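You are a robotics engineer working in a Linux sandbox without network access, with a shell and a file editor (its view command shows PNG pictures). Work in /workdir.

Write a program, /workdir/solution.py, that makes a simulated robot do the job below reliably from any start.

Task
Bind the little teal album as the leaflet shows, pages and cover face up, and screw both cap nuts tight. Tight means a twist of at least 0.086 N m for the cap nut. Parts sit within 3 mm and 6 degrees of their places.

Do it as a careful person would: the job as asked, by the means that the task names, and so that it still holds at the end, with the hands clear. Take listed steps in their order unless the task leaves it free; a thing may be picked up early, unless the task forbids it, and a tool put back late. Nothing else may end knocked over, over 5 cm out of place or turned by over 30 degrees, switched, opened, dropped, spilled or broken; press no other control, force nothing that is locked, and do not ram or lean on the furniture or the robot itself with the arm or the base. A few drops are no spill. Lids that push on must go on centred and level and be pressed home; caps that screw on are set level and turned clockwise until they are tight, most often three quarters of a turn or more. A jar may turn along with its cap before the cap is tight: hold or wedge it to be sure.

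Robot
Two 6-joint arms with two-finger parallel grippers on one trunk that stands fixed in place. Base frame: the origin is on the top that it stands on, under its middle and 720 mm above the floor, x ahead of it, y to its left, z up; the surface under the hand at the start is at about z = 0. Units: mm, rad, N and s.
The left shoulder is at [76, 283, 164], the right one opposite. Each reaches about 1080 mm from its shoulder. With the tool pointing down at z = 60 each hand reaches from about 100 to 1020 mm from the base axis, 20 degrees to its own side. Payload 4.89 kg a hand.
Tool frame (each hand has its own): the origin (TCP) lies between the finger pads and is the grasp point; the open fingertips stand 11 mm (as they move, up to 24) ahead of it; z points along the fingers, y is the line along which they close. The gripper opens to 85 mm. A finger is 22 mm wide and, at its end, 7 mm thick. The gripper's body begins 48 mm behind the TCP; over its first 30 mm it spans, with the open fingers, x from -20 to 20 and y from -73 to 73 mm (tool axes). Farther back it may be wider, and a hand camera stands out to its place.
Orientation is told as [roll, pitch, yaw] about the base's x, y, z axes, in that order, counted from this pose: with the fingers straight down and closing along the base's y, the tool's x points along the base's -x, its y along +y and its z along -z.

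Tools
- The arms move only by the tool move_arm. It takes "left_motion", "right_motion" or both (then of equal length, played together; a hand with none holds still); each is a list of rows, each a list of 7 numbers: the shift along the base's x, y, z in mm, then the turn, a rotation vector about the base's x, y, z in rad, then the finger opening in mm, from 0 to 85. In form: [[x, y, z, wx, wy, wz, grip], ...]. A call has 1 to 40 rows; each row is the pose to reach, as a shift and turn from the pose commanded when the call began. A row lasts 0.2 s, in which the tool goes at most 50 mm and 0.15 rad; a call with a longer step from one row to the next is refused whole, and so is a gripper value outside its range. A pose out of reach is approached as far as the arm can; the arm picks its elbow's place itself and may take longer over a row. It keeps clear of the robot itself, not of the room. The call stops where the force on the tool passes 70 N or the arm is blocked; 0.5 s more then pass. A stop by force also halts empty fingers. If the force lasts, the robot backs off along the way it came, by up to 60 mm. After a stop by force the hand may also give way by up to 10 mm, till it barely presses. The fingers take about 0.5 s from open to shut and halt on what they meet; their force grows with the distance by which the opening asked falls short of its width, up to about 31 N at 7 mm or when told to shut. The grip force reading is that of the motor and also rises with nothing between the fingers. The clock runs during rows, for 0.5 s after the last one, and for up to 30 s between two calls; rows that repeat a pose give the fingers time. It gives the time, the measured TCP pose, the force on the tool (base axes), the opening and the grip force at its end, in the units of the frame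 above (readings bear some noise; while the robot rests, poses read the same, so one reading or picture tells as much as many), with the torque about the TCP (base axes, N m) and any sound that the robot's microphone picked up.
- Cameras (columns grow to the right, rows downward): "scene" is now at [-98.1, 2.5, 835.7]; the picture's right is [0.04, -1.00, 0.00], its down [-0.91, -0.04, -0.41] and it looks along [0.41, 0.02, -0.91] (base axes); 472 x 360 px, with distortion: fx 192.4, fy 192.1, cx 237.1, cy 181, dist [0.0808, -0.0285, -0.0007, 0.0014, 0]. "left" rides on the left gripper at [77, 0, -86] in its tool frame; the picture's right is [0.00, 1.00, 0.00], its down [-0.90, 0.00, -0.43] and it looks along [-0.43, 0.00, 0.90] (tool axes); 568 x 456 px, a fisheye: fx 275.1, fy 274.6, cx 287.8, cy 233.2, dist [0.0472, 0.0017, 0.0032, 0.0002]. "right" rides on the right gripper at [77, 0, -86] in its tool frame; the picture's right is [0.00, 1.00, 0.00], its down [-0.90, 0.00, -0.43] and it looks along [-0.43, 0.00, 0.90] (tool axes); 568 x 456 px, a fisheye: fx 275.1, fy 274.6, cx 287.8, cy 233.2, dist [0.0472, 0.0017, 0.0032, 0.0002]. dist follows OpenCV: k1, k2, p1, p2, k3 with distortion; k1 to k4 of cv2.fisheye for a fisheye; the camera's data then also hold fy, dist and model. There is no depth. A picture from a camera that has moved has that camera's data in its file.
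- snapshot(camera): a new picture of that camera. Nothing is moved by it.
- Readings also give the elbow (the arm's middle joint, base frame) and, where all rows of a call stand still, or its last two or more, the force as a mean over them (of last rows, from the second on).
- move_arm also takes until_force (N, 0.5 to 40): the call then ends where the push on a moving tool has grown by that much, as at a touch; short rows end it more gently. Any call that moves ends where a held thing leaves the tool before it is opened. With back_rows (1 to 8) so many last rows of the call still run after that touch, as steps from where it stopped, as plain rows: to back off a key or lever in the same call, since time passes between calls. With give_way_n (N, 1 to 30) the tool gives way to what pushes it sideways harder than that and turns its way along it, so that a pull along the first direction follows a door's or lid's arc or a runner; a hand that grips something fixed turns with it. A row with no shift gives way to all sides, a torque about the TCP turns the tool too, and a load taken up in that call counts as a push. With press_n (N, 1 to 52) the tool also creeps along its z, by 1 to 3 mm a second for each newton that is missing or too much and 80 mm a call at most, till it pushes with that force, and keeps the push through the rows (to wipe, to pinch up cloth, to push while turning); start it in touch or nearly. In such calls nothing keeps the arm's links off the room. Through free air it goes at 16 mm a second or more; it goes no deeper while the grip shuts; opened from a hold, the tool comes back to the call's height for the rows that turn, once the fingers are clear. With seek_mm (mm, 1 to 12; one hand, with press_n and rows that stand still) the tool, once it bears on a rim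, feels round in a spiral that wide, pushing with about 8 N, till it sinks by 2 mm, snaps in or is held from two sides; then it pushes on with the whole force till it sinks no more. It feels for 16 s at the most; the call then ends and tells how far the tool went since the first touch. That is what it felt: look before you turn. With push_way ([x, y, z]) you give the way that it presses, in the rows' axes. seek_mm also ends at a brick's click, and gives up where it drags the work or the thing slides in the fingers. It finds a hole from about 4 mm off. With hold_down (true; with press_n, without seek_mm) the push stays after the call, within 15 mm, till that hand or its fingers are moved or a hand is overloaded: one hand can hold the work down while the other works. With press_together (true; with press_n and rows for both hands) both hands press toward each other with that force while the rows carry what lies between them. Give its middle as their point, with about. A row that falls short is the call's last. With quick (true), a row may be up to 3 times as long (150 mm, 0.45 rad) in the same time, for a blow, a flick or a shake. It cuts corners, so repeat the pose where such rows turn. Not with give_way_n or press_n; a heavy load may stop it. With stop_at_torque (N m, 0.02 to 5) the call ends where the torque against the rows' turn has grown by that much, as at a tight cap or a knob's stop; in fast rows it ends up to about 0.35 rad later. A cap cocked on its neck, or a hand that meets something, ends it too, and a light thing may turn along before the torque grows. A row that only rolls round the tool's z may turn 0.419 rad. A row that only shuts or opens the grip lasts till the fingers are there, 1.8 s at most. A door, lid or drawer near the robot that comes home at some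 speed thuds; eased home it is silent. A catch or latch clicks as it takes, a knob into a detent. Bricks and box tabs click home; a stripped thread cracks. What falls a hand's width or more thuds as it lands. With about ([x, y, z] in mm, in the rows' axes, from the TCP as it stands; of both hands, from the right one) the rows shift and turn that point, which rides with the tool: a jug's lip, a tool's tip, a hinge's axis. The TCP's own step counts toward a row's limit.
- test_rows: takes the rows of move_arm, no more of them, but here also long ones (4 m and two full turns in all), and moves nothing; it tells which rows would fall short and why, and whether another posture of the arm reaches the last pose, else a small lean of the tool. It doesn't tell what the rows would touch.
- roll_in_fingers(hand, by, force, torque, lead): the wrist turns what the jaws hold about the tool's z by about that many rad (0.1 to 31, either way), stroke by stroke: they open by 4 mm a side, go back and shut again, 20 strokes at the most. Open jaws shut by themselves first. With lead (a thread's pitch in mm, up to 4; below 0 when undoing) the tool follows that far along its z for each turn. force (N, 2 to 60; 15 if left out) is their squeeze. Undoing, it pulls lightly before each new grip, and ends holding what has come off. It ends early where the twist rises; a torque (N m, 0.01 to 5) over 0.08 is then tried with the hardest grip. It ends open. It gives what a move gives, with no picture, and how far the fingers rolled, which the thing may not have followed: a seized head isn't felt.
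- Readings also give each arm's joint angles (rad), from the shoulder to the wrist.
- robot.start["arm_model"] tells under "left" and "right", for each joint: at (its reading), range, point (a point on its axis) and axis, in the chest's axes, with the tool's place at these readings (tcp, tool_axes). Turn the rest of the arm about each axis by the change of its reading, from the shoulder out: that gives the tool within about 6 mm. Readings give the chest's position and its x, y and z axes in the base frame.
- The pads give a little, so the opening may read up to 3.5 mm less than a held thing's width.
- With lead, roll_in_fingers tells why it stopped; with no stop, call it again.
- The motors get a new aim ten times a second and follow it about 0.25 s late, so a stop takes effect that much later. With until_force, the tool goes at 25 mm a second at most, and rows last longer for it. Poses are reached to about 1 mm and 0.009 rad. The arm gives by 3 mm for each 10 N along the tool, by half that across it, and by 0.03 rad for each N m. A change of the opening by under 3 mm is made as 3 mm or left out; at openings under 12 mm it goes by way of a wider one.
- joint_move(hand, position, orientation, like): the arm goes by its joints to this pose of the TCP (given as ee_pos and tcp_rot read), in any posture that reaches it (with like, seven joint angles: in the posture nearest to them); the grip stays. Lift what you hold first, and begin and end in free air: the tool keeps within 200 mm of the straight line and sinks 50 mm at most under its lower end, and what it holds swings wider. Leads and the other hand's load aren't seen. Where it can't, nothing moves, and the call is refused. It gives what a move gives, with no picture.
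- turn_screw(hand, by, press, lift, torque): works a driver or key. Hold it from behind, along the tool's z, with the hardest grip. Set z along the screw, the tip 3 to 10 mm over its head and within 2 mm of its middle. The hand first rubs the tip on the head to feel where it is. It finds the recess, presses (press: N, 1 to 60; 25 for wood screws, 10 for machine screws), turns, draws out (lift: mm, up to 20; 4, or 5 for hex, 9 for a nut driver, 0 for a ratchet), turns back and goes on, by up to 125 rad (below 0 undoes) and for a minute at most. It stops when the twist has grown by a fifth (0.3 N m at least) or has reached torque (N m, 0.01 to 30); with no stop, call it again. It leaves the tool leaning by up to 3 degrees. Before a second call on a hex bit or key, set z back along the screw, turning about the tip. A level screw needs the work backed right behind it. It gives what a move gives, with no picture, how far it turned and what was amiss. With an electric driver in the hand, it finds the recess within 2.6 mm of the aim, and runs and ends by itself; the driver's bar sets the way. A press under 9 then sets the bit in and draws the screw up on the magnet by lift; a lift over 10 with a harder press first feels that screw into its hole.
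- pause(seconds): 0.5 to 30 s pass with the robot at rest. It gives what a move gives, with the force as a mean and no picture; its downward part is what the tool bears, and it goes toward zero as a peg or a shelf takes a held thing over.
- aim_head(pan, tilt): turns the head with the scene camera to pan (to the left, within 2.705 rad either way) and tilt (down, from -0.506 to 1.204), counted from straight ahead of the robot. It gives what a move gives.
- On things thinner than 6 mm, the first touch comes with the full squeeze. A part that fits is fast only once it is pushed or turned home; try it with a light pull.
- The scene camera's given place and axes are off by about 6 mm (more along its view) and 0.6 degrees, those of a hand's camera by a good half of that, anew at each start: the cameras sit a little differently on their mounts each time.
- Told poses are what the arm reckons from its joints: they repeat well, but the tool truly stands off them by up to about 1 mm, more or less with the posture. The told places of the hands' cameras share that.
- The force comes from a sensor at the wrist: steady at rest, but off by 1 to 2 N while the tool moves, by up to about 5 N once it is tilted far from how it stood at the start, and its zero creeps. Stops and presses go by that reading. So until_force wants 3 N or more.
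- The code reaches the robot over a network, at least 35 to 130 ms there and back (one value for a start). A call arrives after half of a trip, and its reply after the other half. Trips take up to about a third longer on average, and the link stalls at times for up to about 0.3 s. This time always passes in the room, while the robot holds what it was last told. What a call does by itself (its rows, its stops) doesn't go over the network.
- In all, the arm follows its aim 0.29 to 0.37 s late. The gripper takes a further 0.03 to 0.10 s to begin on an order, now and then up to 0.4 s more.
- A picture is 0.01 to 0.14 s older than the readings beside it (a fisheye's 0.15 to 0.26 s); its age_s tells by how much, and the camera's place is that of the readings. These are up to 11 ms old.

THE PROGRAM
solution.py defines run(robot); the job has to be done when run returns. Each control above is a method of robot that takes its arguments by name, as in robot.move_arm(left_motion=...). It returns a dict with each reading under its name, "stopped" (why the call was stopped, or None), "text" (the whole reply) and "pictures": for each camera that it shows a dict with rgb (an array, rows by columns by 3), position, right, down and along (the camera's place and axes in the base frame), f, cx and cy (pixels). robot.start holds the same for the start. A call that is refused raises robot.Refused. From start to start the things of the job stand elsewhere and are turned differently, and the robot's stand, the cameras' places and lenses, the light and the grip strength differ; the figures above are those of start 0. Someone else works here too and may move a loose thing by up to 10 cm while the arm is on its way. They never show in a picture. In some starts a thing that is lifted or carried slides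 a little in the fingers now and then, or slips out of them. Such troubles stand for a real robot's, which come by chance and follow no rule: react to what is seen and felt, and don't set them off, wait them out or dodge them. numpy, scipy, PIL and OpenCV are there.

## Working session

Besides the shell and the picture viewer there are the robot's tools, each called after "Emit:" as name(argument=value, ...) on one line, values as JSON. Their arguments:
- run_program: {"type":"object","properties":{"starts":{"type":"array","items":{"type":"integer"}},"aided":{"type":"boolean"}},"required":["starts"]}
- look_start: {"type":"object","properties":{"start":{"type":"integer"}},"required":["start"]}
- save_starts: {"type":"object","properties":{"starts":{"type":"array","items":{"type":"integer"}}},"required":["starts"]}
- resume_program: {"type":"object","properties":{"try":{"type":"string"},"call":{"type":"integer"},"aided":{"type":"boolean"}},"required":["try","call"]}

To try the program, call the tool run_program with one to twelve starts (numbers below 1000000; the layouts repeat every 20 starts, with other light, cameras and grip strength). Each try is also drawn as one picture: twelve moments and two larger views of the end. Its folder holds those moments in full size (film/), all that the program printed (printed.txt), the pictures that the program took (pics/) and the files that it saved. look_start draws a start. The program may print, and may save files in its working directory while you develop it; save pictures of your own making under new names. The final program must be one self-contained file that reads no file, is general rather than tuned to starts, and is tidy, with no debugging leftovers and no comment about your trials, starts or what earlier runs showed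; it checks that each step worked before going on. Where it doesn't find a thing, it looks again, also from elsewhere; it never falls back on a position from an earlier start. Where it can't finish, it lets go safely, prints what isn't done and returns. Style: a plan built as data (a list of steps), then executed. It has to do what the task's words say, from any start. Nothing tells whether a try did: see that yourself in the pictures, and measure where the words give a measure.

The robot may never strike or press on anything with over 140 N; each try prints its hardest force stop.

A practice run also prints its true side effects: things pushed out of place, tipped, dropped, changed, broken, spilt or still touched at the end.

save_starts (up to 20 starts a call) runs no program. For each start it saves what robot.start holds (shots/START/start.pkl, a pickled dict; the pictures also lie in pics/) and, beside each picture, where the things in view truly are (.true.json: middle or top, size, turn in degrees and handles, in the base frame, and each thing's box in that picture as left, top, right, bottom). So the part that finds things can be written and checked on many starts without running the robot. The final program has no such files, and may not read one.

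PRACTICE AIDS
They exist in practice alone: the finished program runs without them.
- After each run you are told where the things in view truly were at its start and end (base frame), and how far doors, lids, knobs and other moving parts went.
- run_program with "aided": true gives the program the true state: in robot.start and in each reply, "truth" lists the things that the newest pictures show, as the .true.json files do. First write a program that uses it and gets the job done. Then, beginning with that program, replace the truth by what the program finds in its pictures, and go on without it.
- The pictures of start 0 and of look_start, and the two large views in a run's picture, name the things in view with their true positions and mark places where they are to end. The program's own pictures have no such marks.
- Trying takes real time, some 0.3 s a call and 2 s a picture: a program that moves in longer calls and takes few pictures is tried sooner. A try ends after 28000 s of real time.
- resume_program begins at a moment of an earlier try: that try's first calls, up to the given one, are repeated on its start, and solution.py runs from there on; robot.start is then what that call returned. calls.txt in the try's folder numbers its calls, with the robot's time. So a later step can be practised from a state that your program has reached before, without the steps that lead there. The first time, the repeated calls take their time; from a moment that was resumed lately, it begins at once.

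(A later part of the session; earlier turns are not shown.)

```bash
cd /workdir && cat src/30_finding.py src/40_hand.py
```

```text
# ---------------------------------------------------------------- finding parts

PLAN_STEP = 2.0
PLAN_HEIGHT = 13.0


def peaks(scores, spacing, count, floor):
    """Row and column of the highest local maxima."""
    tops = cv2.dilate(scores, np.ones((spacing, spacing), np.uint8))
    found = np.argwhere((scores >= tops) & (scores > floor))
    return [tuple(spot) for spot in found[np.argsort(-scores[tuple(found.T)])][:count]]


def mean_under(image, mask):
    return cv2.filter2D(image, -1, (mask / mask.sum()).astype(np.float32), borderType=cv2.BORDER_CONSTANT)


def patch_hints(kind, points, like):
    """Poses at which a patch of the part's colour and size stands out from what is round it."""
    offsets = np.arange(-42, 43) * PLAN_STEP
    x, y = np.meshgrid(offsets, offsets)
    headings = [0.0] if kind is NUT else np.arange(36) * np.pi / 36
    scores = []
    for heading in headings:
        cos, sin = np.cos(heading), np.sin(heading)
        beyond = np.maximum(np.abs(x * cos + y * sin) - kind.length / 2, np.abs(y * cos - x * sin) - kind.width / 2)
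        if kind is NUT:
            beyond = np.hypot(x, y) - kind.width / 2
        scores.append(mean_under(like, beyond < -1) - 1.2 * mean_under(like, (beyond > 3) & (beyond < 10)))
    best, which = np.max(scores, 0), np.argmax(scores, 0)
    return [Part(kind, level(points[spot] + UP * NUT_DOME * (kind is NUT), headings[which[spot]]), best[spot])
            for spot in peaks(best, 11, 4, 0.1)]


def hole_hints(points, like, brightness):
    """Poses of a strip between two dark holes: on wood, its colour does not show it."""
    depth = cv2.GaussianBlur(brightness, None, 2.5) - cv2.GaussianBlur(brightness, None, 0.6)
    scores = depth * cv2.GaussianBlur(like, None, 2.0)
    hints = []
    for first, second in itertools.combinations(peaks(scores, 7, 25, 0.015), 2):
        span = points[second] - points[first]
        line = np.linspace(first, second, 24)[3:-3].round().astype(int)
        between = np.percentile(like[tuple(line.T)], 25)
        if abs(np.linalg.norm(span) - 2 * HOLE_X) < 12 and between > 0.3:
            hints.append(Part(SPACER, level(points[first] + span / 2, np.arctan2(span[1], span[0])),
                              4 * between * min(scores[first], scores[second])))
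    return sorted(hints, key=lambda hint: -hint.score)[:3]


def hints_in(view, kind):
    points, colours, seen = view.plan(PLAN_HEIGHT, PLAN_STEP)
    tints = tint_of(colours, view.grey).astype(np.float32)
    like = (likeness(tints, kind) * seen).astype(np.float32)
    hints = patch_hints(kind, points, like)
    if kind is SPACER:
        hints += hole_hints(points, like, tints[..., 2].copy())
    return hints


def face_marks(kind):
    """Points of the top face that bear its plain colour, and points that must not."""
    if kind is NUT:
        return grid((-5, -2.5, 0, 2.5, 5), (-5, -2.5, 0, 2.5, 5), [-1]), np.zeros((0, 3))
    along = (-60, -52, -28, -20, -12, -4, 4, 12, 20, 28, 52, 60)
    if kind is SPACER:
        return grid(along, (-3, 3), [0]), grid((-HOLE_X, HOLE_X), [0], [-0.5])
    plain, marks = grid(along, (16, 23), [0]), grid((-HOLE_X, HOLE_X), [POST_Y], [0])
    middle = grid((-24, -12, 0, 12, 24), (-18, -9, 0), [0])
    if kind is BACK:
        return middle, grid((-HOLE_X, HOLE_X), [POST_Y], (POST_HEIGHT - 6, POST_HEIGHT - 2))
    if kind is FRONT:
        return plain, np.vstack([marks, marks, middle])
    if kind.relief:
        return plain, np.vstack([marks, grid((-40, 0, 40), (-16, -2), [kind.relief])])
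    return plain, marks


def face_match(kind, pose, views, screens=()):
    """From 0 to 1: how well the face at this pose shows the part's colour and print."""
    plain, marks = (placed(pose, points) for points in face_marks(kind))
    matches = []
    for view in views:
        seen = view.sees(plain, screens)
        if seen.mean() < 0.3 or view.facing(pose) < 0.3:
            continue
        tints = tint_of(view.colours(plain[seen]), view.grey)
        own, spread = np.median(tints, 0), (0.16, 0.2, 0.35)
        if kind is NUT:
            shine = np.ptp(np.percentile(tints[:, 2], (20, 80)))
            match = min(1.0, shine / 0.35) * min(1.0, 1.2 * np.mean(tints[:, 1] < 0.5 * own[1]))
        else:
            match = np.mean(np.linalg.norm((tints - own) / spread, axis=1) < 1)
        match *= min(1.0, 2 * np.sqrt(likeness(own, kind)))
        shown = marks[view.sees(marks, screens)] if len(marks) else marks
        if len(shown):
            tints = tint_of(view.colours(shown), view.grey)
            match *= 0.3 + 0.7 * np.mean(np.clip(np.linalg.norm((tints - own) / spread, axis=1) - 0.3, 0, 1))
        matches.append(match)
    return float(np.mean(matches)) if matches else 0.0


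def nearest_views(pose, views, count=3):
    showing = [view for view in views if view.sees(placed(pose, grid((-8, 8), (-8, 8), [0]))).mean() > 0.6]
    return sorted(showing, key=lambda view: np.linalg.norm(view.camera[:3, 3] - pose[:3, 3]))[:count]


def measured(kind, pose, views, reaches=(8, 5, 3, 2), freedom=LOOSE, screens=()):
    """The part fitted to the views from this first guess, with a score from 0 to 1."""
    fit = fit_outline(kind, pose, views, reaches, freedom, screens)
    return Part(kind, fit.pose, fit.support * face_match(kind, fit.pose, views, screens) * min(1.0, 2 * fit.seen))


def in_fingers(expected, view):
    """The held part as the view shows it: where it is expected, unless it has plainly slid."""
    kind = expected.kind

    def fitted(pose, reaches, freedom):
        fit = fit_outline(kind, pose, [view], reaches, freedom)
        return Part(kind, fit.pose, float(np.nanmean(fit.sides)))
    best = steady = fitted(expected.pose, (2.5, 2), HELD)
    pivot = frame(placed(view.tool, (0, 0, tip_reach(view.opening) - 3)), view.tool[:3, :3])
    slides = grid((0, -7, 7, -15, 15), [0] if kind is NUT else (0, -0.12, 0.12, -0.26, 0.26, -0.45, 0.45))
    for shift, pitch in sorted(slides, key=lambda slide: abs(slide[0]) + 50 * abs(slide[1])):
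        if best.score > 0.76:
            break
        guess = pivot @ frame((shift, 0, 0), turn((0, pitch, 0))) @ inverse(pivot) @ expected.pose
        slid = fitted(fitted(guess, (9, 6, 4, 3), SLIDING).pose, (2, 2), SLIDING)
        if slid.score > max(best.score, steady.score + 0.12, 0.55):
            best = slid
    return best


def examined(hint, views):
    """The best of the ways in which the part could lie at this hint."""
    kind, views = hint.kind, nearest_views(hint.pose, views, 1 if hint.kind is BACK else 3)
    if kind is NUT:
        turns = [(0, 0, 0)]
    elif kind is SPACER:
        turns = [(0, 0, 0), (0, 0.25, 0), (0, -0.25, 0), (0.9, 0, 0), (-0.9, 0, 0)]
    else:
        turns = [(0, 0, 0), (0, 0, np.pi)]
    best = Part(kind, hint.pose)
    for vector in turns:
        part = measured(kind, hint.pose @ frame(axes=turn(vector)), views, (9, 7, 5, 3, 2))
        if part.score > best.score and -3 < part.middle[2] < 45:
            best = part
        if best.score > 0.8:
            break
    return best


def same_place(first, second):
    local = placed(inverse(first.pose), second.middle)
    return abs(local[0]) < 0.4 * first.kind.length + 5 and abs(local[1]) < 0.5 * first.kind.width + 2 \
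        and (first.kind is NUT or abs(first.pose[:3, 0] @ second.pose[:3, 0]) > 0.9)


def find(kind, views):
    """All parts of that kind in the views, the surest first."""
    hints = sorted((hint for view in views for hint in hints_in(view, kind)), key=lambda hint: -hint.score)
    found = []
    for hint in hints[:16]:
        if not any(part.score > 0.7 and same_place(part, hint) for part in found):
            found.append(examined(hint, views))
    parts = []
    for part in sorted(found, key=lambda part: -part.score):
        if part.score > 0.1 and not any(same_place(other, part) for other in parts):
            parts.append(part)
    return parts


def find_leaflet(board, views):
    """The middle of the leaflet's foot: a pale strip on the wood behind the board."""
    x, y = np.meshgrid(np.arange(-380, 381, 2.0), np.arange(BOARD.width / 2 + 2, 290, 2.0))
    points = placed(board, np.stack([x, y, np.full_like(x, 2 - BOARD.thickness)], -1))
    pale = []
    for view in views:
        tints = tint_of(view.colours(points), view.grey)
        paleness = np.clip((tints[..., 1] - tints[..., 0] + 0.46) / 0.14, 0, 1)
        pale.append(np.where(view.sees(points), paleness, 1.0))
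    pale = np.sort(pale, 0)[:2].mean(0).astype(np.float32)
    along, behind = np.meshgrid(np.abs(np.arange(-115, 116) * 2.0), np.arange(-15, 16) * 2.0)
    end, strip = LEAFLET_LENGTH / 2, behind > 0
    scores = mean_under(pale, strip & (along < end)) + mean_under(pale, strip & (along < end) & (along > end - 20)) \
        - mean_under(pale, strip & (along > end)) - mean_under(pale, ~strip & (behind > -10) & (along < end))
    row, column = np.unravel_index(scores.argmax(), scores.shape)
    if scores[row, column] < 0.7:
        return None
    return board @ frame((x[row, column], y[row, column], -BOARD.thickness))


# ---------------------------------------------------------------- the hands

WRIST_BEHIND, WRIST_OFFSET, WRIST_LINK = 242.0, 134.0, 100.0
WRIST_NEAREST, FOLD_NEAREST = 205.0, 156.0
WRIST_SWEEP = 2.85
TIGHT_TORQUE = 0.17    # N m, about twice what counts as tight


class Hand:
    """One arm with its gripper and camera."""

    def __init__(self, robot, name):
        self.robot, self.name = robot, name
        self.side = 1 if name == "left" else -1
        self.base = np.array(robot.start["arm_model"][name]["point"][0][:2])
        self.shoulder_height = robot.start["chest position"][2]
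        self.reply = robot.start
        self.bias = np.zeros(3)
        self.aim = self.pose
        self.grip = 85.0
        self.eye = Eye(inverse(self.pose) @ told_camera(robot.start["pictures"][name]))
        self.sightings = []
        self.jig = None     # the back cover's pose, as this hand measures it
        self.load = None    # the part in the fingers, with its pose in the tool frame

    def reading(self, what):
        return self.reply[f"{self.name}_{what}"]

    @property
    def pose(self):
        axes = Rotation.from_euler("xyz", self.reading("tcp_rot")).as_matrix() @ FINGERS_DOWN
        return frame(self.reading("ee_pos") + self.bias, axes)

    @property
    def opening(self):
        return self.reading("opening")

    def wrist_place(self, tool):
        return tool[:2, 3] - WRIST_BEHIND * tool[:2, 2] - self.base

    def wrist_angle(self, tool):
        """How far the last joint stands from the middle of its range, and the arm's pan."""
        x, y = self.wrist_place(tool)
        pan = np.arctan2(y, x) + self.side * np.arcsin(min(1.0, WRIST_OFFSET / np.hypot(x, y)))
        return wrapped(yaw_and_lean(tool)[0] - pan), pan

    def fold(self, tool):
        """The distance from the shoulder to the forearm's end."""
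        pan = self.wrist_angle(tool)[1]
        ahead = np.array([np.cos(pan), np.sin(pan), 0])
        end = tool[:3, 3] - WRIST_BEHIND * tool[:3, 2] + WRIST_LINK * unit(np.cross(np.cross(UP, ahead), tool[:3, 2]))
        return np.hypot(ahead[:2] @ (end[:2] - self.base), end[2] - self.shoulder_height)

    def reaches(self, tool, spare=0.0):
        return np.hypot(*self.wrist_place(tool)) > WRIST_NEAREST + spare and self.fold(tool) > FOLD_NEAREST + spare \
            and abs(self.wrist_angle(tool)[0]) < WRIST_SWEEP - 0.03 * spare

    def hull(self, tool, opening=None):
        """Points round the gripper, the camera and the load, with the tool at this pose."""
        points = [finger_points(self.grip if opening is None else opening), BODY_POINTS]
        return placed(tool, np.vstack(points + ([self.load.box().corners()] if self.load else [])))

    def way(self, start, goal, step, turn_step=0.13):
        """Poses along the straight line, turning the way that the wrist's range allows."""
        yaws = [sum(self.wrist_angle(pose)) for pose in (start, goal)]
        leans = [yaw_and_lean(pose)[1] for pose in (start, goal)]
        angle = np.hypot(yaws[1] - yaws[0], np.linalg.norm(leans[1] - leans[0]))
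        shift = goal[:3, 3] - start[:3, 3]
        count = int(np.ceil(max(np.linalg.norm(shift) / step, angle / turn_step, 0.5)))
        return [tool_pose(start[:3, 3] + t * shift, yaws[0] + t * (yaws[1] - yaws[0]),
                          leans[0] + t * (leans[1] - leans[0])) for t in np.arange(1, count + 1) / count]

    def path(self, goals, step):
        poses = [self.aim]
        for goal in goals:
            poses += self.way(poses[-1], goal, step)
        return poses[1:]

    def rows(self, poses):
        return [[*map(float, pose[:3, 3] - self.aim[:3, 3]), *map(float, turn_between(self.aim, pose)),
                 float(self.grip)] for pose in poses]

    def play(self, poses, **options):
        """Run through the poses. Gives the reason for a stop, or None."""
        while poses:
            count = 1
            while count < min(len(poses), 40) and np.linalg.norm(turn_between(self.aim, poses[count])) < 2.7:
                count += 1
            self.reply = self.robot.move_arm(**{f"{self.name}_motion": self.rows(poses[:count])}, **options)
            self.aim, poses = poses[count - 1], poses[count:]
            miss = self.pose[:3, 3] - self.aim[:3, 3]
            if self.reply["stopped"] or np.linalg.norm(miss) > 6:
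                self.aim = self.pose
                return self.reply["stopped"] or "fell short"
            if not options and np.linalg.norm(miss) < 1.5:
                self.aim = frame(self.aim[:3, 3] + 0.3 * miss,
                                 turn(0.3 * turn_between(self.aim, self.pose)) @ self.aim[:3, :3])
        return None

    def move(self, *goals, grip=None, step=40.0):
        """Move through free air and come to rest."""
        self.grip = self.grip if grip is None else grip
        poses = self.path(goals, step)
        stopped = self.play(poses + poses[-1:] * 2)
        if stopped:
            raise Mishap(f"the {self.name} hand was stopped: {stopped}")

    def feel(self, goal, force=3.0, step=1.0):
        """Move slowly toward the goal; True if something was touched on the way."""
        stopped = self.play(self.path([goal], step), until_force=force)
        note("feel", stopped and stopped[:70], desc(self.pose), self.reading("force"))  #DEV
        return stopped is not None

    def settle(self, goal, grip=None):
        """Come down to this pose, and again if the arm stops beside it."""
        nudge = np.zeros(3)
        for _ in range(4):
            self.move(shifted(goal, nudge + UP * 3), shifted(goal, nudge), grip=grip, step=4.0)
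            miss = (goal - self.pose)[:3, 3] * (1, 1, 0)
            if np.linalg.norm(miss) < 0.45:
                return
            nudge += 0.5 * miss

    def roll(self, angle):
        """Screw on what stands between the fingers. Gives the angle turned and whether it resisted."""
        self.reply = self.robot.roll_in_fingers(hand=self.name, by=angle, force=20.0, torque=TIGHT_TORQUE, lead=THREAD_PITCH)
        self.aim, self.grip, self.load = self.pose, self.opening, None
        stopped = self.reply["stopped"] or ""
        note("roll", self.reply["fingers rolled"], self.reply["strokes"], stopped, desc(self.pose), self.reply.get("sounds", ""))  #DEV
        if stopped and "torque asked for" not in stopped:
            raise Mishap(f"the {self.name} hand could not turn the cap nut: {stopped}")
        return self.reply["fingers rolled"], bool(stopped)

        self.grip = opening
        self.play([self.aim] * 4)

    @property
    def holding(self):
        return self.load is not None and self.opening > self.grip + 1.2

    def look(self):
        picture = self.robot.snapshot(camera=self.name)["pictures"][self.name]
        self.sightings.append((shifted(self.pose, -self.bias), told_camera(picture)))
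        return View(picture, self.eye, self.opening)

    def reconcile(self):
        """Tie the pose readings to the cameras' told places, which are the steadier of the two."""
        system = np.vstack([np.hstack([tool[:3, :3], np.eye(3)]) for tool, _ in self.sightings])
        gaps = np.concatenate([camera[:3, 3] - tool[:3, 3] for tool, camera in self.sightings])
        found = np.linalg.solve(system.T @ system + np.diag([0, 0, 0, 0.1, 0.1, 1.0]), system.T @ gaps)
        axes = Rotation.from_matrix([tool[:3, :3].T @ camera[:3, :3] for tool, camera in self.sightings])
        self.eye.mount = frame(found[:3], axes.mean().as_matrix())
        self.aim, self.bias = shifted(self.aim, found[3:] - self.bias), found[3:]
```

```bash
cd /workdir && cat src/50_bench.py
```

```text
# ---------------------------------------------------------------- the bench

SURE, PLAUSIBLE = 0.48, 0.33
CARRY_HEIGHT = 46.0


class Bench:
    """What is known of the table: the board, the leaflet, the album and the loose parts."""

    def __init__(self, board, leaflet, wanted):
        self.board, self.wanted = board, Counter(wanted)
        self.jig = board @ frame((0, JIG_Y, BACK.thickness))
        self.bound, self.loose = [], []
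        self.height = self.crest = 0.0    # of the stack's top face and of its photos, over the back cover
        self.floors = [Box.spanning(board, (-900, 900), (-900, 900), (-50, -BOARD.thickness)),
                       Part(BOARD, board).box()]
        self.rests = [Box.spanning(board @ frame((x, y, 0)), (-REST_WIDTH / 2, REST_WIDTH / 2),
                                   (-length / 2, length / 2), (0, REST_HEIGHT)) for x, y, length in RESTS]
        self.leaflet = Box.spanning(leaflet @ frame(axes=turn((-LEAFLET_LEAN, 0, 0))),
                                    (-LEAFLET_LENGTH / 2, LEAFLET_LENGTH / 2), (0, LEAFLET_DEPTH), (0, LEAFLET_HEIGHT))

    def obstacles(self, without=()):
        """Boxes round all that stands or lies on the board."""
        album = [Box.spanning(self.jig, (-75, 75), (-36.5, 36.5), (-BACK.thickness, 0.3)),
                 Box.spanning(self.jig, (-67, 67), (-28.5, 28.5), (-BACK.thickness, self.crest))]
        album += [Box.spanning(self.jig @ frame((x, POST_Y, 0)), (-2.5, 2.5), (-2.5, 2.5), (0, POST_HEIGHT))
                  for x in (-HOLE_X, HOLE_X)]
        return self.rests + album + [part.box() for part in self.bound + self.loose if part not in without]

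    def bind(self, part):
        self.bound.append(part)
        self.wanted[part.kind] -= 1
        if part.kind is not NUT:
            self.height += part.kind.thickness
            self.crest = max(self.crest, self.height + part.kind.relief)

    def lying(self, kind):
        return [part for part in self.loose if part.kind is kind]

    def refresh(self, views):
        """Drop the loose parts that these views show to be gone, and add the missing ones."""
        for part in list(self.loose):
            points = part.box().corners()
            showing = [view for view in nearest_views(part.pose, views)
                       if view.sees(points, [self.leaflet]).mean() > 0.7 and view.facing(part.pose) > 0.45
                       and np.linalg.norm(view.camera[:2, 3] - part.middle[:2]) < 0.9 * view.camera[2, 3]]
            if showing:
                now = measured(part.kind, part.pose, showing)
                if now.score < PLAUSIBLE:
                    note("gone", part.kind.name, desc(part.pose), round(now.score, 2))  #DEV
                    self.loose.remove(part)
                elif apart(now, part) > 3:
                    note("shifted", part.kind.name, desc(part.pose), "to", desc(now.pose), round(now.score, 2))  #DEV
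                    part.pose = now.pose
        for kind, count in self.wanted.items():
            if len(self.lying(kind)) < count:
                for part in find(kind, views):
                    known = any(other.kind is kind and same_place(other, part) for other in self.loose) \
                        or any(other.kind is kind and apart(other, part) < 3.5 for other in self.bound)
                    if part.score > SURE and not known and len(self.lying(kind)) < count:
                        note("found", kind.name, desc(part.pose), round(part.score, 2))  #DEV
                        self.loose.append(part)

    def lying_on(self, part):
        """The loose parts that would be lifted along with this one."""
        above = []
        for other in self.loose:
            box = other.box()
            underside = placed(box.pose, grid(np.linspace(-1, 1, 27), np.linspace(-1, 1, 9), [-1]) * box.half)
            x, y, z = placed(inverse(part.pose), underside).T
            over = (np.abs(x) < part.kind.length / 2) & (np.abs(y) < part.kind.width / 2)
            if other is not part and over.any() and np.median(z[over]) > -0.5 * part.kind.thickness - 0.5:
                above.append(other)
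        return above

    def settled(self, part, views):
        """The part measured anew as lying flat on the board or the table, if it does."""
        kind = part.kind
        underside = placed(part.pose, grid((-kind.length / 2, kind.length / 2), (-kind.width / 2, kind.width / 2), [-kind.thickness]))
        floor = 5 + part.middle[2] - min(box.entry(part.middle + 5 * UP, -UP) for box in self.floors)
        if abs(underside[:, 2].mean() - floor) > 1.3 or np.abs(underside[:, 2] - floor).max() > 2.6:
            return part
        flat = measured(kind, level((*part.middle[:2], floor + kind.thickness), heading_of(part.pose)), views, (3, 2, 2), LYING)
        return flat if flat.score > 0.9 * part.score else part

    def stands_level(self, nut):
        """Whether a nut stands squarely on the board or the table, leaning on nothing."""
        foot = nut.middle + UP * (1.5 - NUT.thickness)
        drop = np.min([box.entry(foot + 1.5 * ring(12), -UP) for box in self.floors], 0)
        return np.abs(drop - 1.5).max() < 1.3 \
            and all(box.distance(foot + 7.5 * ring(12)).min() > 0.2 for box in self.floors + self.obstacles([nut]))

    def allows(self, hand, tool, opening=None, spare=0.0):
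        """Whether the hand can stand at this pose, clear of the leaflet."""
        return hand.reaches(tool, spare) and self.leaflet.distance(hand.hull(tool, opening)).min() > 4 + spare

    def route(self, hand, goal):
        """Poses that lead to the goal, over what lies on the table and round the leaflet."""
        start, end = (shifted(pose, UP * max(0.0, CARRY_HEIGHT - hand.hull(pose)[:, 2].min()))
                      for pose in (hand.aim, goal))
        ways = [[]]
        for x, y in (end[:2, 3], start[:2, 3], self.jig[:2, 3], (self.jig[0, 3] + 30, 200 * hand.side)):
            spot = (x, y, max(start[2, 3], end[2, 3]))
            ways.append([frame(spot, start[:3, :3]), frame(spot, end[:3, :3])])
        for way in ways:
            poses = hand.path([start, *way, end], 20.0)
            if all(self.allows(hand, pose, spare=-2.5) for pose in poses[2:]):
                return [start, *way, end, goal]
        raise Mishap(f"the {hand.name} hand finds no clear way")

    def free_places(self, hand, kind, near):
        """Poses at which a part could lie flat on the board with room for the fingers, nearest first."""
        obstacles = self.obstacles()
        along, across = (26, 26) if kind is NUT else (kind.length / 2 + 6, kind.width / 2 + 16)
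        patch = grid(np.linspace(-along, along, 21), np.linspace(-across, across, 13), [2 - kind.thickness])
        spots = placed(self.board, grid(np.arange(-400, 401, 20), np.arange(-90, 91, 15), [kind.thickness]))
        for spot in sorted(spots, key=lambda spot: np.linalg.norm(spot[:2] - near[:2, 3])):
            for heading in heading_of(self.board) + np.arange(4) * np.pi / 2:
                points = placed(level(spot, heading), patch)
                if hand.fold(frame(spot, FINGERS_DOWN)) > FOLD_NEAREST + 12 \
                        and self.floors[1].distance(points - 3 * UP).max() < 3 \
                        and all(box.distance(points).min() > 3 and np.isinf(box.entry(points, UP)).all()
                                for box in obstacles if box.distance(spot) < 110):
                    yield level(spot, heading)


def apart(first, second):
    """How far two poses of a part lie apart, at its middle or at its ends."""
    reach = 0 if first.kind is NUT else first.kind.length / 2
    ends = [placed(part.pose, grid((-reach, reach), [0], [0])) for part in (first, second)]
    return min(np.linalg.norm(ends[0] - other, axis=1).max() for other in (ends[1], ends[1][::-1]))


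# ---------------------------------------------------------------- choosing a grasp

OVERHANG = 2.5
MOST_OVERHANG = 8.0


@dataclass
class Grasp:
    """The tool's pose for shutting the fingers across a part, and their opening before."""
    tool: np.ndarray
    opening: float
    grounded: bool    # the fingertips have to go down to the floor
    cost: float


def overhang(kind, held):
    """How far the fingers reach below a part that has this pose in the tool frame."""
    return -placed(inverse(held), finger_points(kind.width))[:, 2].min() - kind.thickness


def on_edge(part):
    """Whether a strip leans so steeply that the fingers will take it by its faces."""
    return part.kind is SPACER and abs(part.pose[2, 1]) > 0.48


def stances(part):
    """Ways to set the fingers across a part: their axes, the offset along it, and a cost."""
    if part.kind is NUT:
        for yaw, pitch in grid(np.arange(24) * np.pi / 12, (0, -0.15, 0.15, -0.3, 0.3, -0.45, 0.45)):
            yield tool_pose((0, 0, 0), yaw, (0, pitch, 0))[:3, :3], 0.0, 2 * abs(pitch) + (pitch != 0)
        return
    roll = np.arctan2(part.pose[2, 1], part.pose[2, 2])
    askew = [roll] if on_edge(part) else [0.0] if abs(roll) < 0.03 else roll * np.array([0, 0.35, 0.7, 1])
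    for flip, off_roll, pitch, offset in grid((0, np.pi), askew, (0, -0.16, 0.16, -0.26, 0.26, -0.36, 0.36, -0.48, 0.48),
                                              (0, -8, 8, -16, 16, -25, 25, -35, 35)):
        axes = part.pose[:3, :3] @ turn((-off_roll, 0, 0)) @ turn((0, pitch, 0)) @ turn(UP * flip) @ FINGERS_DOWN
        yield axes, offset, 2.5 * abs(pitch) + 2 * abs(off_roll) + 0.012 * abs(offset)


def grasp_at(part, axes, offset, opening, floors, obstacles):
    """The grasp with the fingers sunk as deep round the part as is useful and possible."""
    kind, tip = part.kind, tip_reach(part.kind.width)
    tool = advanced(frame(placed(part.pose, (offset, 0, -kind.thickness / 2)), axes), -tip)
    pitch, roll = np.abs(axes[:, 2] @ part.pose[:3, :2])
    useful = 3.0 if kind is NUT else kind.width / 2 * roll - FINGER_WIDTH / 4 * pitch + kind.thickness / 2 + OVERHANG
    sweep = [finger_points(width) for width in (kind.width, opening)]
    starts = placed(advanced(tool, -100), np.vstack([*sweep, BODY_POINTS]))
    to_floor, to_obstacle = (min((box.entry(starts, axes[:, 2]).min() for box in boxes), default=np.inf) - 100
                             for boxes in (floors, obstacles))
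    grounded = kind is not NUT and to_floor < min(useful - 0.5, to_obstacle - 1.2)
    tool = advanced(tool, to_floor if grounded else min(useful, to_floor - 0.6, to_obstacle - 0.8))
    held = inverse(tool) @ part.pose
    if kind is NUT:
        bite, enough = tip - placed(held, (0, 0, -NUT_DOME))[2], 5.4
    elif on_edge(part):
        bite, enough = tip - placed(held, (offset, 0, 0))[2], 4.0
    else:
        rims = [placed(held, grid(offset + np.linspace(-20, 20, 41), [side * kind.width / 2], [0])) for side in (-1, 1)]
        bite = min(tip - rim[np.abs(rim[:, 0]) < FINGER_WIDTH / 2, 2].min(initial=np.inf) for rim in rims)
        # The pads' straight ends ride up a thin edge; their corners do not.
        bite, enough = bite - 1.5 * (pitch < 0.11), 3.0
    if bite < 0.42 * enough:
        return None
    cost = 2.5 * max(0.0, 1 - bite / enough) + 0.3 * grounded + 0.3 * (opening < kind.width + 7) \
        + 0.03 * (useful - min(useful, to_obstacle))
    return Grasp(tool, opening, grounded, cost + (overhang(kind, held) > MOST_OVERHANG - 1))


def grasps(bench, hand, part, without=()):
    """The feasible grasps, best first."""
    near = [box for box in bench.obstacles([part, *without]) if box.distance(part.middle) < 130]
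    floors = [bench.floors[0], bench.floors[1].widened(1.0)]
    found = []
    for axes, offset, cost in sorted(stances(part), key=lambda stance: stance[2]):
        if len(found) >= 12 and cost > min(grasp.cost for grasp in found) + 0.4:
            break
        for spare, margin in ((8.0, 3.0), (8.0, 1.5), (4.5, 1.0)):
            grasp = grasp_at(part, axes, offset, part.kind.width + spare, floors, [box.widened(margin) for box in near])
            if grasp and all(bench.allows(hand, advanced(grasp.tool, -back), grasp.opening, 1.0) for back in (0, 60)):
                grasp.cost += cost + 0.1 * (3 - margin) + 0.04 * abs(hand.wrist_angle(grasp.tool)[0]) \
                    + 0.15 * (not bench.allows(hand, grasp.tool, grasp.opening, 7.0))
                found.append(grasp)
    return sorted(found, key=lambda grasp: grasp.cost)
```

```bash
cd /workdir && cat src/60_job.py
```

```text
# ---------------------------------------------------------------- the job

HIGH = 330.0
# Rounds of places (x, y to the hand's own side, z, yaw) from which to look over the table.
LOOKOUTS = [
    [(335, 390, 225, 0.0), (335, 220, 225, 0.0), (335, 50, 225, 0.0)],
    [(320, 470, 190, 1.2), (300, 300, 190, 2.2), (280, 140, 190, 2.2), (260, 0, 190, 0.6)],
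    [(380, 560, 300, 0.0), (370, 330, 300, -0.8), (350, 110, 300, -0.8)],
]
SQUEEZE = 5.0
NUT_GRIP = 15.2    # the TCP over a held nut's top
TRIES = 6


def upright_over(hand, spot):
    """The fingers straight down at the spot, with the wrist in the middle of its range."""
    return tool_pose(spot, hand.wrist_angle(frame(spot, FINGERS_DOWN))[1])


class Job:
    def __init__(self, robot, wanted):
        self.robot, self.wanted = robot, wanted
        self.hands = [Hand(robot, "left"), Hand(robot, "right")]
        self.bench = self.busy = None

    # ------------------------------------------------------------ moving about

    def use(self, hand):
        """Only one hand at a time is over the board; the other waits at its own side."""
        if self.busy not in (None, hand):
            self.park(self.busy)
        self.busy = hand
        return hand

    def hand_for(self, spot):
        if self.busy and abs(spot[1]) < 60:
            return self.busy
        return self.hands[0 if spot[1] > 0 else 1]

    def park(self, hand):
        rest = tool_pose((400, 540 * hand.side, HIGH), 0)
        if self.bench and hand.aim[2, 3] < 200:
            self.travel(hand, rest)
        else:
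            hand.move(at_height(hand.aim, HIGH), rest)
        self.busy = None

    def travel(self, hand, goal, grip=None):
        hand.move(*self.bench.route(hand, goal), grip=grip, step=30.0 if hand.load else 45.0)

    def look_at(self, hand, spot, yaw, height=85.0):
        """A view of the spot from the nearest place over it that the hand can take."""
        shifts = sorted(grid(np.arange(-100, 101, 25), np.arange(-100, 101, 25), [height]), key=np.linalg.norm)
        for shift, turned in itertools.product(shifts, (0, np.pi)):
            pose = tool_pose(spot + shift, yaw + turned)
            if self.bench.allows(hand, pose, 85.0, 4.0):
                self.travel(hand, pose, grip=85.0)
                return hand.look()
        raise Mishap(f"the {hand.name} hand cannot get over a part")

    def look_round(self, hand, lookouts):
        self.use(hand)
        views = []
        for x, y, z, yaw in lookouts:
            pose = tool_pose((x, y * hand.side, z), yaw * hand.side)
            if self.bench is None:
                hand.move(at_height(pose, max(z, hand.aim[2, 3])), pose)
            elif self.bench.allows(hand, pose, 85.0, 4.0):
                self.travel(hand, pose, grip=85.0)
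            views.append(hand.look())
        return views

    # ------------------------------------------------------------ the survey

    def survey(self):
        """Find the album, calibrate both cameras on it, then find all the rest."""
        for hand in self.hands:
            self.park(hand)
        views = []
        for lookouts in LOOKOUTS:
            for hand in self.hands:
                views += self.look_round(hand, lookouts)
                hand.eye.learn_grey([view for view in views if view.eye is hand.eye])
            covers = [cover for cover in find(BACK, views) if cover.score > 0.65]
            if covers:
                break
        else:
            raise Mishap("the back cover is not to be seen")
        guess = level((*covers[0].middle[:2], BOARD.thickness + BACK.thickness), heading_of(covers[0].pose))
        for hand in self.hands[::-1]:
            self.calibrate(self.use(hand), guess, [view for view in views if view.eye is hand.eye])
        board = fit_outline(BOARD, self.busy.jig @ frame((0, -JIG_Y, -BACK.thickness)), views, freedom=LYING).pose
        leaflet = find_leaflet(board, views)
        note("board", desc(board), "leaflet", leaflet is not None and desc(leaflet))  #DEV
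        if leaflet is None:
            raise Mishap("the leaflet is not to be seen")
        self.bench = Bench(board, leaflet, self.wanted)
        self.bench.refresh(views)

    def calibrate(self, hand, guess, far_views):
        """Measure the back cover and the camera's true mounting together, from both ends and by touch."""
        views, heading = [], heading_of(guess)
        for height, turned, ahead in ((130, np.pi, 40), (52, np.pi, 10), (130, 0, 40), (52, 0, 10)):
            pose = tool_pose(guess[:3, 3] + UP * height, heading + turned) @ frame((-ahead, 0, 0))
            hand.move(at_height(pose, max(pose[2, 3], hand.aim[2, 3])), pose, grip=85.0)
            views.append(hand.look())
        hand.reconcile()
        fit = fit_outline(BACK, guess, views, (20, 14, 9, 6, 4), (10, 10, 1, FIXED, FIXED, 0.1), eye=hand.eye)
        if fit.support < 0.55:
            raise Mishap(f"the {hand.name} camera does not make out the back cover")
        over = tool_pose(placed(fit.pose, (0, -8, tip_reach(14))), heading)
        hand.move(shifted(over, UP * 30), shifted(over, UP * 6), grip=14.0)
        touched = hand.feel(shifted(over, UP * -5))
        top = hand.pose[2, 3] - tip_reach(hand.opening)
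        hand.move(shifted(over, UP * 50))
        if not touched or abs(top - fit.pose[2, 3]) > 3:
            raise Mishap("the back cover is not felt where it is seen")
        fit = fit_outline(BACK, at_height(fit.pose, top), views + far_views, (4, 3, 2, 2), LYING, eye=hand.eye)
        hand.jig = fit_outline(BACK, fit.pose, views, (2, 2), LYING).pose
        note("jig", hand.name, desc(hand.jig), round(fit.support, 2), hand.eye.error[:3, 3])  #DEV

    # ------------------------------------------------------------ picking up and laying down

    def locate(self, kind):
        """The loose part of that kind that is easiest to take; looks round if none is known."""
        bench = self.bench
        for lookouts in LOOKOUTS:
            for hand in sorted(self.hands, key=lambda hand: hand is not self.busy):
                if not bench.lying(kind):
                    bench.refresh(self.look_round(hand, lookouts))
        if not bench.lying(kind):
            raise Mishap(f"no {kind.name} is to be seen")

        def trouble(part):
            options = grasps(bench, self.hand_for(part.middle), part)
            return 5 * len(bench.lying_on(part)) + (options[0].cost if options else 20) + part.failures
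        return min(bench.lying(kind), key=trouble)

    def inspect(self, hand, part):
        """Measure the part from close by: narrow parts from the side too."""
        options = grasps(self.bench, hand, part)
        yaw = yaw_and_lean(options[0].tool)[0] if options else heading_of(part.pose)
        views, side = [], np.copysign(np.pi / 2, -part.pose[:3, 2] @ turn(UP * yaw)[:, 1])
        for turned in (side, 0) if part.kind.width < 30 else (0,):
            views.append(self.look_at(hand, part.middle, yaw + turned))
            self.bench.refresh(views[-1:])
            if part not in self.bench.loose:
                raise Mishap(f"the {part.kind.name} is no longer where it was")
        now = self.bench.settled(measured(part.kind, part.pose, views, (6, 4, 3, 2, 2)), views)
        note("inspect", part.kind.name, desc(now.pose), round(now.score, 2))  #DEV
        if now.score < PLAUSIBLE:
            self.bench.loose.remove(part)
            raise Mishap(f"the {part.kind.name} is not clearly seen")
        part.pose = now.pose
        return views

    def take(self, part, aside=()):
        """Pick the part up, first setting aside what is in the way. Gives the hand."""
        bench = self.bench
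        hand = self.use(self.hand_for(part.middle))
        views = self.inspect(hand, part)
        options = grasps(bench, hand, part)
        others = [other for other in bench.loose if other is not part and other not in aside]
        in_the_way = [other for other in bench.lying_on(part) if other in others]
        if not options:
            in_the_way += [other for other in others
                           if other.box().distance(part.middle) < 100 and grasps(bench, hand, part, [other])]
        if in_the_way:
            note("in the way", in_the_way[0].kind.name)  #DEV
            self.lay_down(self.take(in_the_way[0], (*aside, part)), away_from=part)
            return self.take(part, (*aside, in_the_way[0]))
        if not options:
            part.failures += 3
            raise Mishap(f"there is no room to grasp the {part.kind.name}")
        grasp = options[min(part.failures * 3, len(options) - 1)]
        note("grasp", desc(grasp.tool), "open", grasp.opening, "grounded", grasp.grounded, "cost", round(grasp.cost, 2))  #DEV
        self.travel(hand, advanced(grasp.tool, -60), grip=grasp.opening)
        hand.move(advanced(grasp.tool, -28))
        view = hand.look()
        now = measured(part.kind, part.pose, [view], (5, 3, 2))
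        note("last look", desc(now.pose), round(now.score, 2))  #DEV
        if now.score < PLAUSIBLE or apart(now, part) > 4:
            bench.refresh([view])
            raise Mishap(f"the {part.kind.name} has moved")
        pose = bench.settled(measured(part.kind, part.pose, views + [view], (3, 2)), views + [view]).pose
        grasp.tool, part.pose = pose @ inverse(part.pose) @ grasp.tool, pose
        part.failures += 1
        self.grip(hand, part, grasp)
        return hand

    def grip(self, hand, part, grasp):
        """Lower the fingers round the part, shut them, lift, and see how it sits in them."""
        kind = part.kind
        swing = tip_reach(kind.width) - tip_reach(grasp.opening)
        touched = hand.feel(advanced(grasp.tool, -4), step=2.5) \
            or hand.feel(advanced(grasp.tool, swing + 2.5 if grasp.grounded else 0), step=0.8)
        short = placed(inverse(hand.pose), grasp.tool[:3, 3])[2]
        if touched and short > 2.0:
            raise Mishap(f"the fingers met something above the {kind.name}")
        if touched and swing > 0.8:
            hand.move(advanced(hand.aim, 0.4 - swing))
        hand.set_grip(0.0 if on_edge(part) else kind.width - SQUEEZE)
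        held = inverse(hand.pose) @ (level(part.middle, yaw_and_lean(hand.pose)[0]) if kind is NUT else part.pose)
        hand.load = Part(kind, shifted(held, (0, -held[1, 3], 0)))
        note("gripped", "opening", hand.opening, "force", hand.reading("finger_force"), hand.reading("force"), "short", round(short, 2))  #DEV
        if not hand.holding or hand.opening > kind.width + 2:
            hand.load = None
            raise Mishap(f"the fingers did not take hold of the {kind.name}")
        self.bench.loose.remove(part)
        hand.load.failures = part.failures
        hand.move(shifted(hand.aim, UP * 30), step=6.0)
        self.check_load(hand)

    def check_load(self, hand):
        """Measure the held part in the fingers. Gives its pose in the base frame."""
        load = hand.load
        if not hand.holding:
            raise Mishap(f"the {load.kind.name} slipped out of the fingers")
        view = hand.look()
        best = in_fingers(Part(load.kind, view.tool @ load.pose), view)
        load.score = best.score
        note("in hand", desc(inverse(view.tool @ frame(axes=FINGERS_DOWN)) @ best.pose), round(best.score, 2), "was", desc(frame(axes=FINGERS_DOWN) @ load.pose), "opening", hand.opening)  #DEV
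        if best.score > PLAUSIBLE:
            load.pose = inverse(view.tool) @ best.pose
        return view.tool @ load.pose

    def lay_down(self, hand, away_from=None):
        """Lay the held part flat on a free place of the board."""
        bench, load = self.bench, hand.load
        roll = np.arctan2(-load.pose[1, 2], -load.pose[2, 2]) if load.kind is SPACER else 0.0
        upright = hand.opening < 8 or abs(roll) > 0.6
        held = frame(load.pose[:3, 3], turn((0.6, 0, 0)) @ FINGERS_DOWN) if upright else load.pose
        for place in bench.free_places(hand, load.kind, hand.aim):
            tool = place @ inverse(held)
            tool = shifted(tool, UP * (bench.board[2, 3] - hand.hull(tool)[:, 2].min()))
            if bench.allows(hand, tool, spare=4.0) and (away_from is None or away_from.box().distance(place[:3, 3]) > 50):
                break
        else:
            raise Mishap(f"there is no free place for the {load.kind.name}")
        note("lay down", load.kind.name, desc(place), "on edge", upright)  #DEV
        self.travel(hand, shifted(tool, UP * 8))
        hand.feel(shifted(tool, UP * -3))
        if upright:
            hand.move(shifted(hand.aim, UP * 5))
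        self.let_go(hand, 14.0)
        bench.loose.append(Part(load.kind, place, failures=max(0, load.failures - 1)))

    def let_go(self, hand, spare):
        hand.set_grip(hand.load.kind.width + spare)
        hand.load = None
        hand.move(advanced(hand.aim, -22), step=8.0)

    def tidy_hand(self):
        """After a mishap: free the hand, and look for anything that it has lost."""
        hand = self.busy
        if self.bench is None or hand is None:
            return
        if hand.holding:
            self.lay_down(hand)
        elif hand.load:
            hand.load = None
            self.bench.refresh([self.look_at(hand, at_height(hand.aim, PLAN_HEIGHT)[:3, 3], yaw_and_lean(hand.aim)[0], 150)])
        elif hand.hull(hand.aim)[:, 2].min() < CARRY_HEIGHT - 5:
            hand.set_grip(min(85.0, hand.opening + 6))
            hand.move(advanced(hand.aim, -25), step=8.0)

    # ------------------------------------------------------------ threading the leaves

    def seat(self, hand, kind):
        """Where the next leaf belongs."""
        return hand.jig @ frame((0, POST_Y - kind.hole_y, self.bench.height + kind.thickness))

    def on_posts(self, part):
        holes = placed(inverse(self.bench.jig), part.holes())
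        return np.abs(np.abs(holes[:, :2]) - (HOLE_X, POST_Y)).max() < 3 and holes[:, 1].min() > 0 \
            and holes[:, 2].max() < POST_HEIGHT

    def thread(self, kind):
        """Put the next leaf over both posts."""
        part = self.locate(kind)
        if self.on_posts(part):
            hand = self.use(self.hand_for(part.middle))
            self.bench.loose.remove(part)
        else:
            hand = self.take(part)
            load = hand.load
            if load.score < PLAUSIBLE or overhang(kind, load.pose) > MOST_OVERHANG or tilt_of(load.pose) > 0.6 \
                    or hand.opening < kind.width - 5:
                raise Mishap(f"the {kind.name} sits askew in the fingers")
            self.lower_onto_posts(hand)
            self.let_go(hand, 8.0)
        self.check_seated(hand, kind)

    def lower_onto_posts(self, hand):
        load = hand.load
        seats = [self.seat(hand, load.kind) @ frame(axes=turn(UP * angle))
                 for angle in ((0, np.pi) if load.kind is SPACER else (0,))]
        seat = min(seats, key=lambda seat: abs(hand.wrist_angle(seat @ inverse(load.pose))[0]))
        tips = hand.jig[2, 3] + POST_HEIGHT
        over = at_height(seat, tips + load.kind.thickness + 2.5)
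        self.travel(hand, shifted(over @ inverse(load.pose), UP * 12))
        self.check_load(hand)
        for dx, dy in ((0, 0), (0, 0), (0.7, 0), (-0.7, 0), (0, 0.7), (0, -0.7)):
            self.line_up(hand, over @ frame((dx, dy, 0)))
            if overhang(load.kind, load.pose) > MOST_OVERHANG + 1:
                raise Mishap(f"the {load.kind.name} has slid in the fingers")
            floor = hand.jig[2, 3] + self.bench.crest + 0.8
            hand.feel(shifted(hand.aim, UP * (floor - hand.hull(hand.pose)[:, 2].min())))
            part = Part(load.kind, self.check_load(hand))
            note("lowered", desc(part.pose), "holes", placed(inverse(hand.jig), part.holes()).ravel())  #DEV
            if load.score > PLAUSIBLE and part.holes()[:, 2].max() - load.kind.thickness < tips - 2.5:
                return
            hand.move(shifted(hand.aim, UP * (tips + 8 - part.box().corners()[:, 2].min())), step=6.0)
        raise Mishap(f"the {load.kind.name} does not go over the posts")

    def line_up(self, hand, goal):
        """Bring the held part to this pose, as the camera sees it."""
        load, nudge = hand.load, np.zeros(3)
        for _ in range(5):
            tool = shifted(goal @ inverse(load.pose), nudge)
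            hand.move(shifted(tool, UP * 4), tool, step=4.0)
            before, part = load.pose, Part(load.kind, self.check_load(hand))
            if load.score < PLAUSIBLE:
                raise Mishap(f"the {load.kind.name} is not clearly seen in the fingers")
            wanted = Part(load.kind, goal)
            misses = (wanted.middle - part.middle)[None] if load.kind is NUT else wanted.holes() - part.holes()
            note("line up", misses.ravel(), "nudge", nudge)  #DEV
            if np.linalg.norm(misses[:, :2], axis=1).max() < 0.5 and np.abs(misses[:, 2]).max() < 1.5:
                return
            if np.linalg.norm(before[:3, 3] - load.pose[:3, 3]) < 0.8:
                nudge += 0.6 * np.clip(misses.mean(0), -1, 1) * (1, 1, 0)

    def check_seated(self, hand, kind):
        """See that the leaf lies down on the stack; press it there if it hangs on the posts."""
        seat = self.seat(hand, kind)
        view = self.look_at(hand, seat[:3, 3], 0.0, 55)
        part = measured(kind, seat, [view], (3, 2, 2), THREADED)
        for rise, pitch in ((5, 0), (4, 0.06), (4, -0.06), (10, 0), (8, 0.12), (8, -0.12)):
            if part.score < 0.7:
                hanging = measured(kind, seat @ frame((0, 0, rise), turn((0, pitch, 0))), [view], (6, 4, 3, 2), THREADED)
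                part = hanging if hanging.score > part.score + 0.1 else part
        rise = placed(inverse(seat), part.holes())[:, 2]
        note("seated?", desc(part.pose), round(part.score, 2), "rise", rise)  #DEV
        if part.score < SURE or not self.on_posts(part):
            self.bench.refresh([view])
            raise Mishap(f"the {kind.name} did not stay on the posts")
        if np.abs(rise).max() > 1.3:
            press = tool_pose(placed(hand.jig, (0, POST_Y, self.bench.height + kind.thickness + tip_reach(0))), heading_of(seat))
            self.travel(hand, shifted(press, UP * (rise.max() + 4)), grip=0.0)
            hand.feel(shifted(press, UP * -3), force=6.0)
            if abs(hand.pose[2, 3] - press[2, 3]) > 1.3:
                self.bench.loose.append(part)
                raise Mishap(f"the {kind.name} does not lie down on the stack")
        self.bench.bind(part)

    # ------------------------------------------------------------ the cap nuts

    def screw(self, post_x):
        """Set a cap nut on that post, unless one stands there already, and turn it tight."""
        tip = (post_x, POST_Y, POST_HEIGHT)
        started = [nut for nut in self.bench.lying(NUT) if np.linalg.norm(placed(inverse(self.bench.jig), nut.middle - 5 * UP) - tip) < 7]
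        if started:
            nut, hand = started[0], self.use(self.busy or self.hand_for(started[0].middle))
        else:
            nut = self.locate(NUT)
            hand = self.take(nut)
            if tilt_of(hand.load.pose) > 0.05 or not self.bench.stands_level(nut):
                raise Mishap("the cap nut has to be stood level first")
            nut = self.set_on_post(hand, placed(hand.jig, tip))
        self.tighten(hand, nut, placed(hand.jig, tip))

    def set_on_post(self, hand, tip):
        """Lower the held nut till the post is inside it. Gives the nut as it stands there."""
        load = hand.load
        axes = upright_over(hand, tip)[:3, :3] @ load.pose[:3, :3]
        self.travel(hand, frame(tip + UP * (NUT.thickness + 26), axes) @ inverse(load.pose))
        self.check_load(hand)
        post = fit_outline(POST, frame(tip), [hand.look()], (8, 5, 3, 2, 2), LYING)
        note("post", post.pose[:3, 3] - tip, round(post.support, 2))  #DEV
        over = frame((post.pose[:3, 3] if post.support > 0.6 else tip) + UP * (NUT.thickness + 2.0), axes)
        for dx, dy in ((0, 0), (0, 0), (1.2, 0), (-1.2, 0), (0, 1.2), (0, -1.2)):
            self.line_up(hand, shifted(over, (dx, dy, 0)))
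            hand.feel(shifted(hand.aim, UP * -9), force=4.0, step=0.7)
            nut = Part(NUT, self.check_load(hand))
            note("nut bottom over tip", nut.middle[2] - NUT.thickness - tip[2], (nut.middle - over[:3, 3])[:2])  #DEV
            if nut.middle[2] - NUT.thickness < tip[2] - 2.7:
                self.bench.loose.append(nut)
                return nut
            hand.move(shifted(hand.aim, UP * 4), step=4.0)
        raise Mishap("the cap nut does not go over the post")

    def tighten(self, hand, nut, tip):
        """Turn the nut down the post till it twice resists the tightening torque."""
        seated, resisted = hand.jig[2, 3] + self.bench.height + NUT.thickness, 0
        for _ in range(8):
            if not hand.load:
                tool = upright_over(hand, at_height(frame(tip), nut.middle[2] + NUT_GRIP)[:3, 3])
                if np.linalg.norm((hand.aim - tool)[:3, 3]) > 8:
                    self.travel(hand, shifted(tool, UP * 20), grip=NUT.width + 8)
                hand.settle(tool)
            angle, stuck = hand.roll(13.0)
            nut.pose = at_height(nut.pose, max(seated, nut.middle[2] - THREAD_PITCH * angle / (2 * np.pi)))
            resisted = resisted + 1 if stuck else 0
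            if resisted > 1 and angle < 0.5:
                break
        else:
            raise Mishap("the cap nut does not come tight")
        hand.move(advanced(hand.aim, -22), step=8.0)
        views = [self.look_at(hand, tip, yaw, 50) for yaw in (np.pi / 2, 0.0)]
        seen = measured(NUT, frame((*tip[:2], seated)), views)
        note("nut", desc(seen.pose), round(seen.score, 2), "counted", nut.middle[2] - seated, "seen", seen.middle[2] - seated)  #DEV
        if seen.score < PLAUSIBLE or seen.middle[2] > seated + 1.5:
            raise Mishap("the cap nut is not down on the cover")
        self.bench.loose.remove(nut)
        self.bench.bind(seen)

    def withdraw(self):
        if self.busy:
            self.park(self.busy)

    def persist(self, step, arguments):
        """Carry out a step, beginning it anew after a mishap. Gives None, or the last mishap."""
        for attempt in range(TRIES):
            try:
                if attempt:
                    self.tidy_hand()
                return step(self, *arguments)
            except (Mishap, self.robot.Refused) as mishap:
                note("MISHAP", mishap)  #DEV
                reason = str(mishap)
        return reason


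LEAVES = [YELLOW, SPACER, PINK, SPACER, CREAM, FRONT]

PLAN = [
    ("find the album and its parts", Job.survey, ()),
    *[(f"thread the {kind.name} onto the posts", Job.thread, (kind,)) for kind in LEAVES],
    ("screw the first cap nut tight", Job.screw, (-HOLE_X,)),
    ("screw the second cap nut tight", Job.screw, (HOLE_X,)),
    ("take the hands away", Job.withdraw, ()),
]


def run(robot):
    job = Job(robot, LEAVES + [NUT, NUT])
    for index, (name, step, arguments) in enumerate(PLAN):
        note("=====", name)  #DEV
        reason = job.persist(step, arguments)
        if reason:
            job.persist(Job.tidy_hand, ())
            job.persist(Job.withdraw, ())
            print(f"Stopped: {reason}. Not done:", "; ".join(name for name, _, _ in PLAN[index:-1]))
            return
    print("The album is bound.")
```

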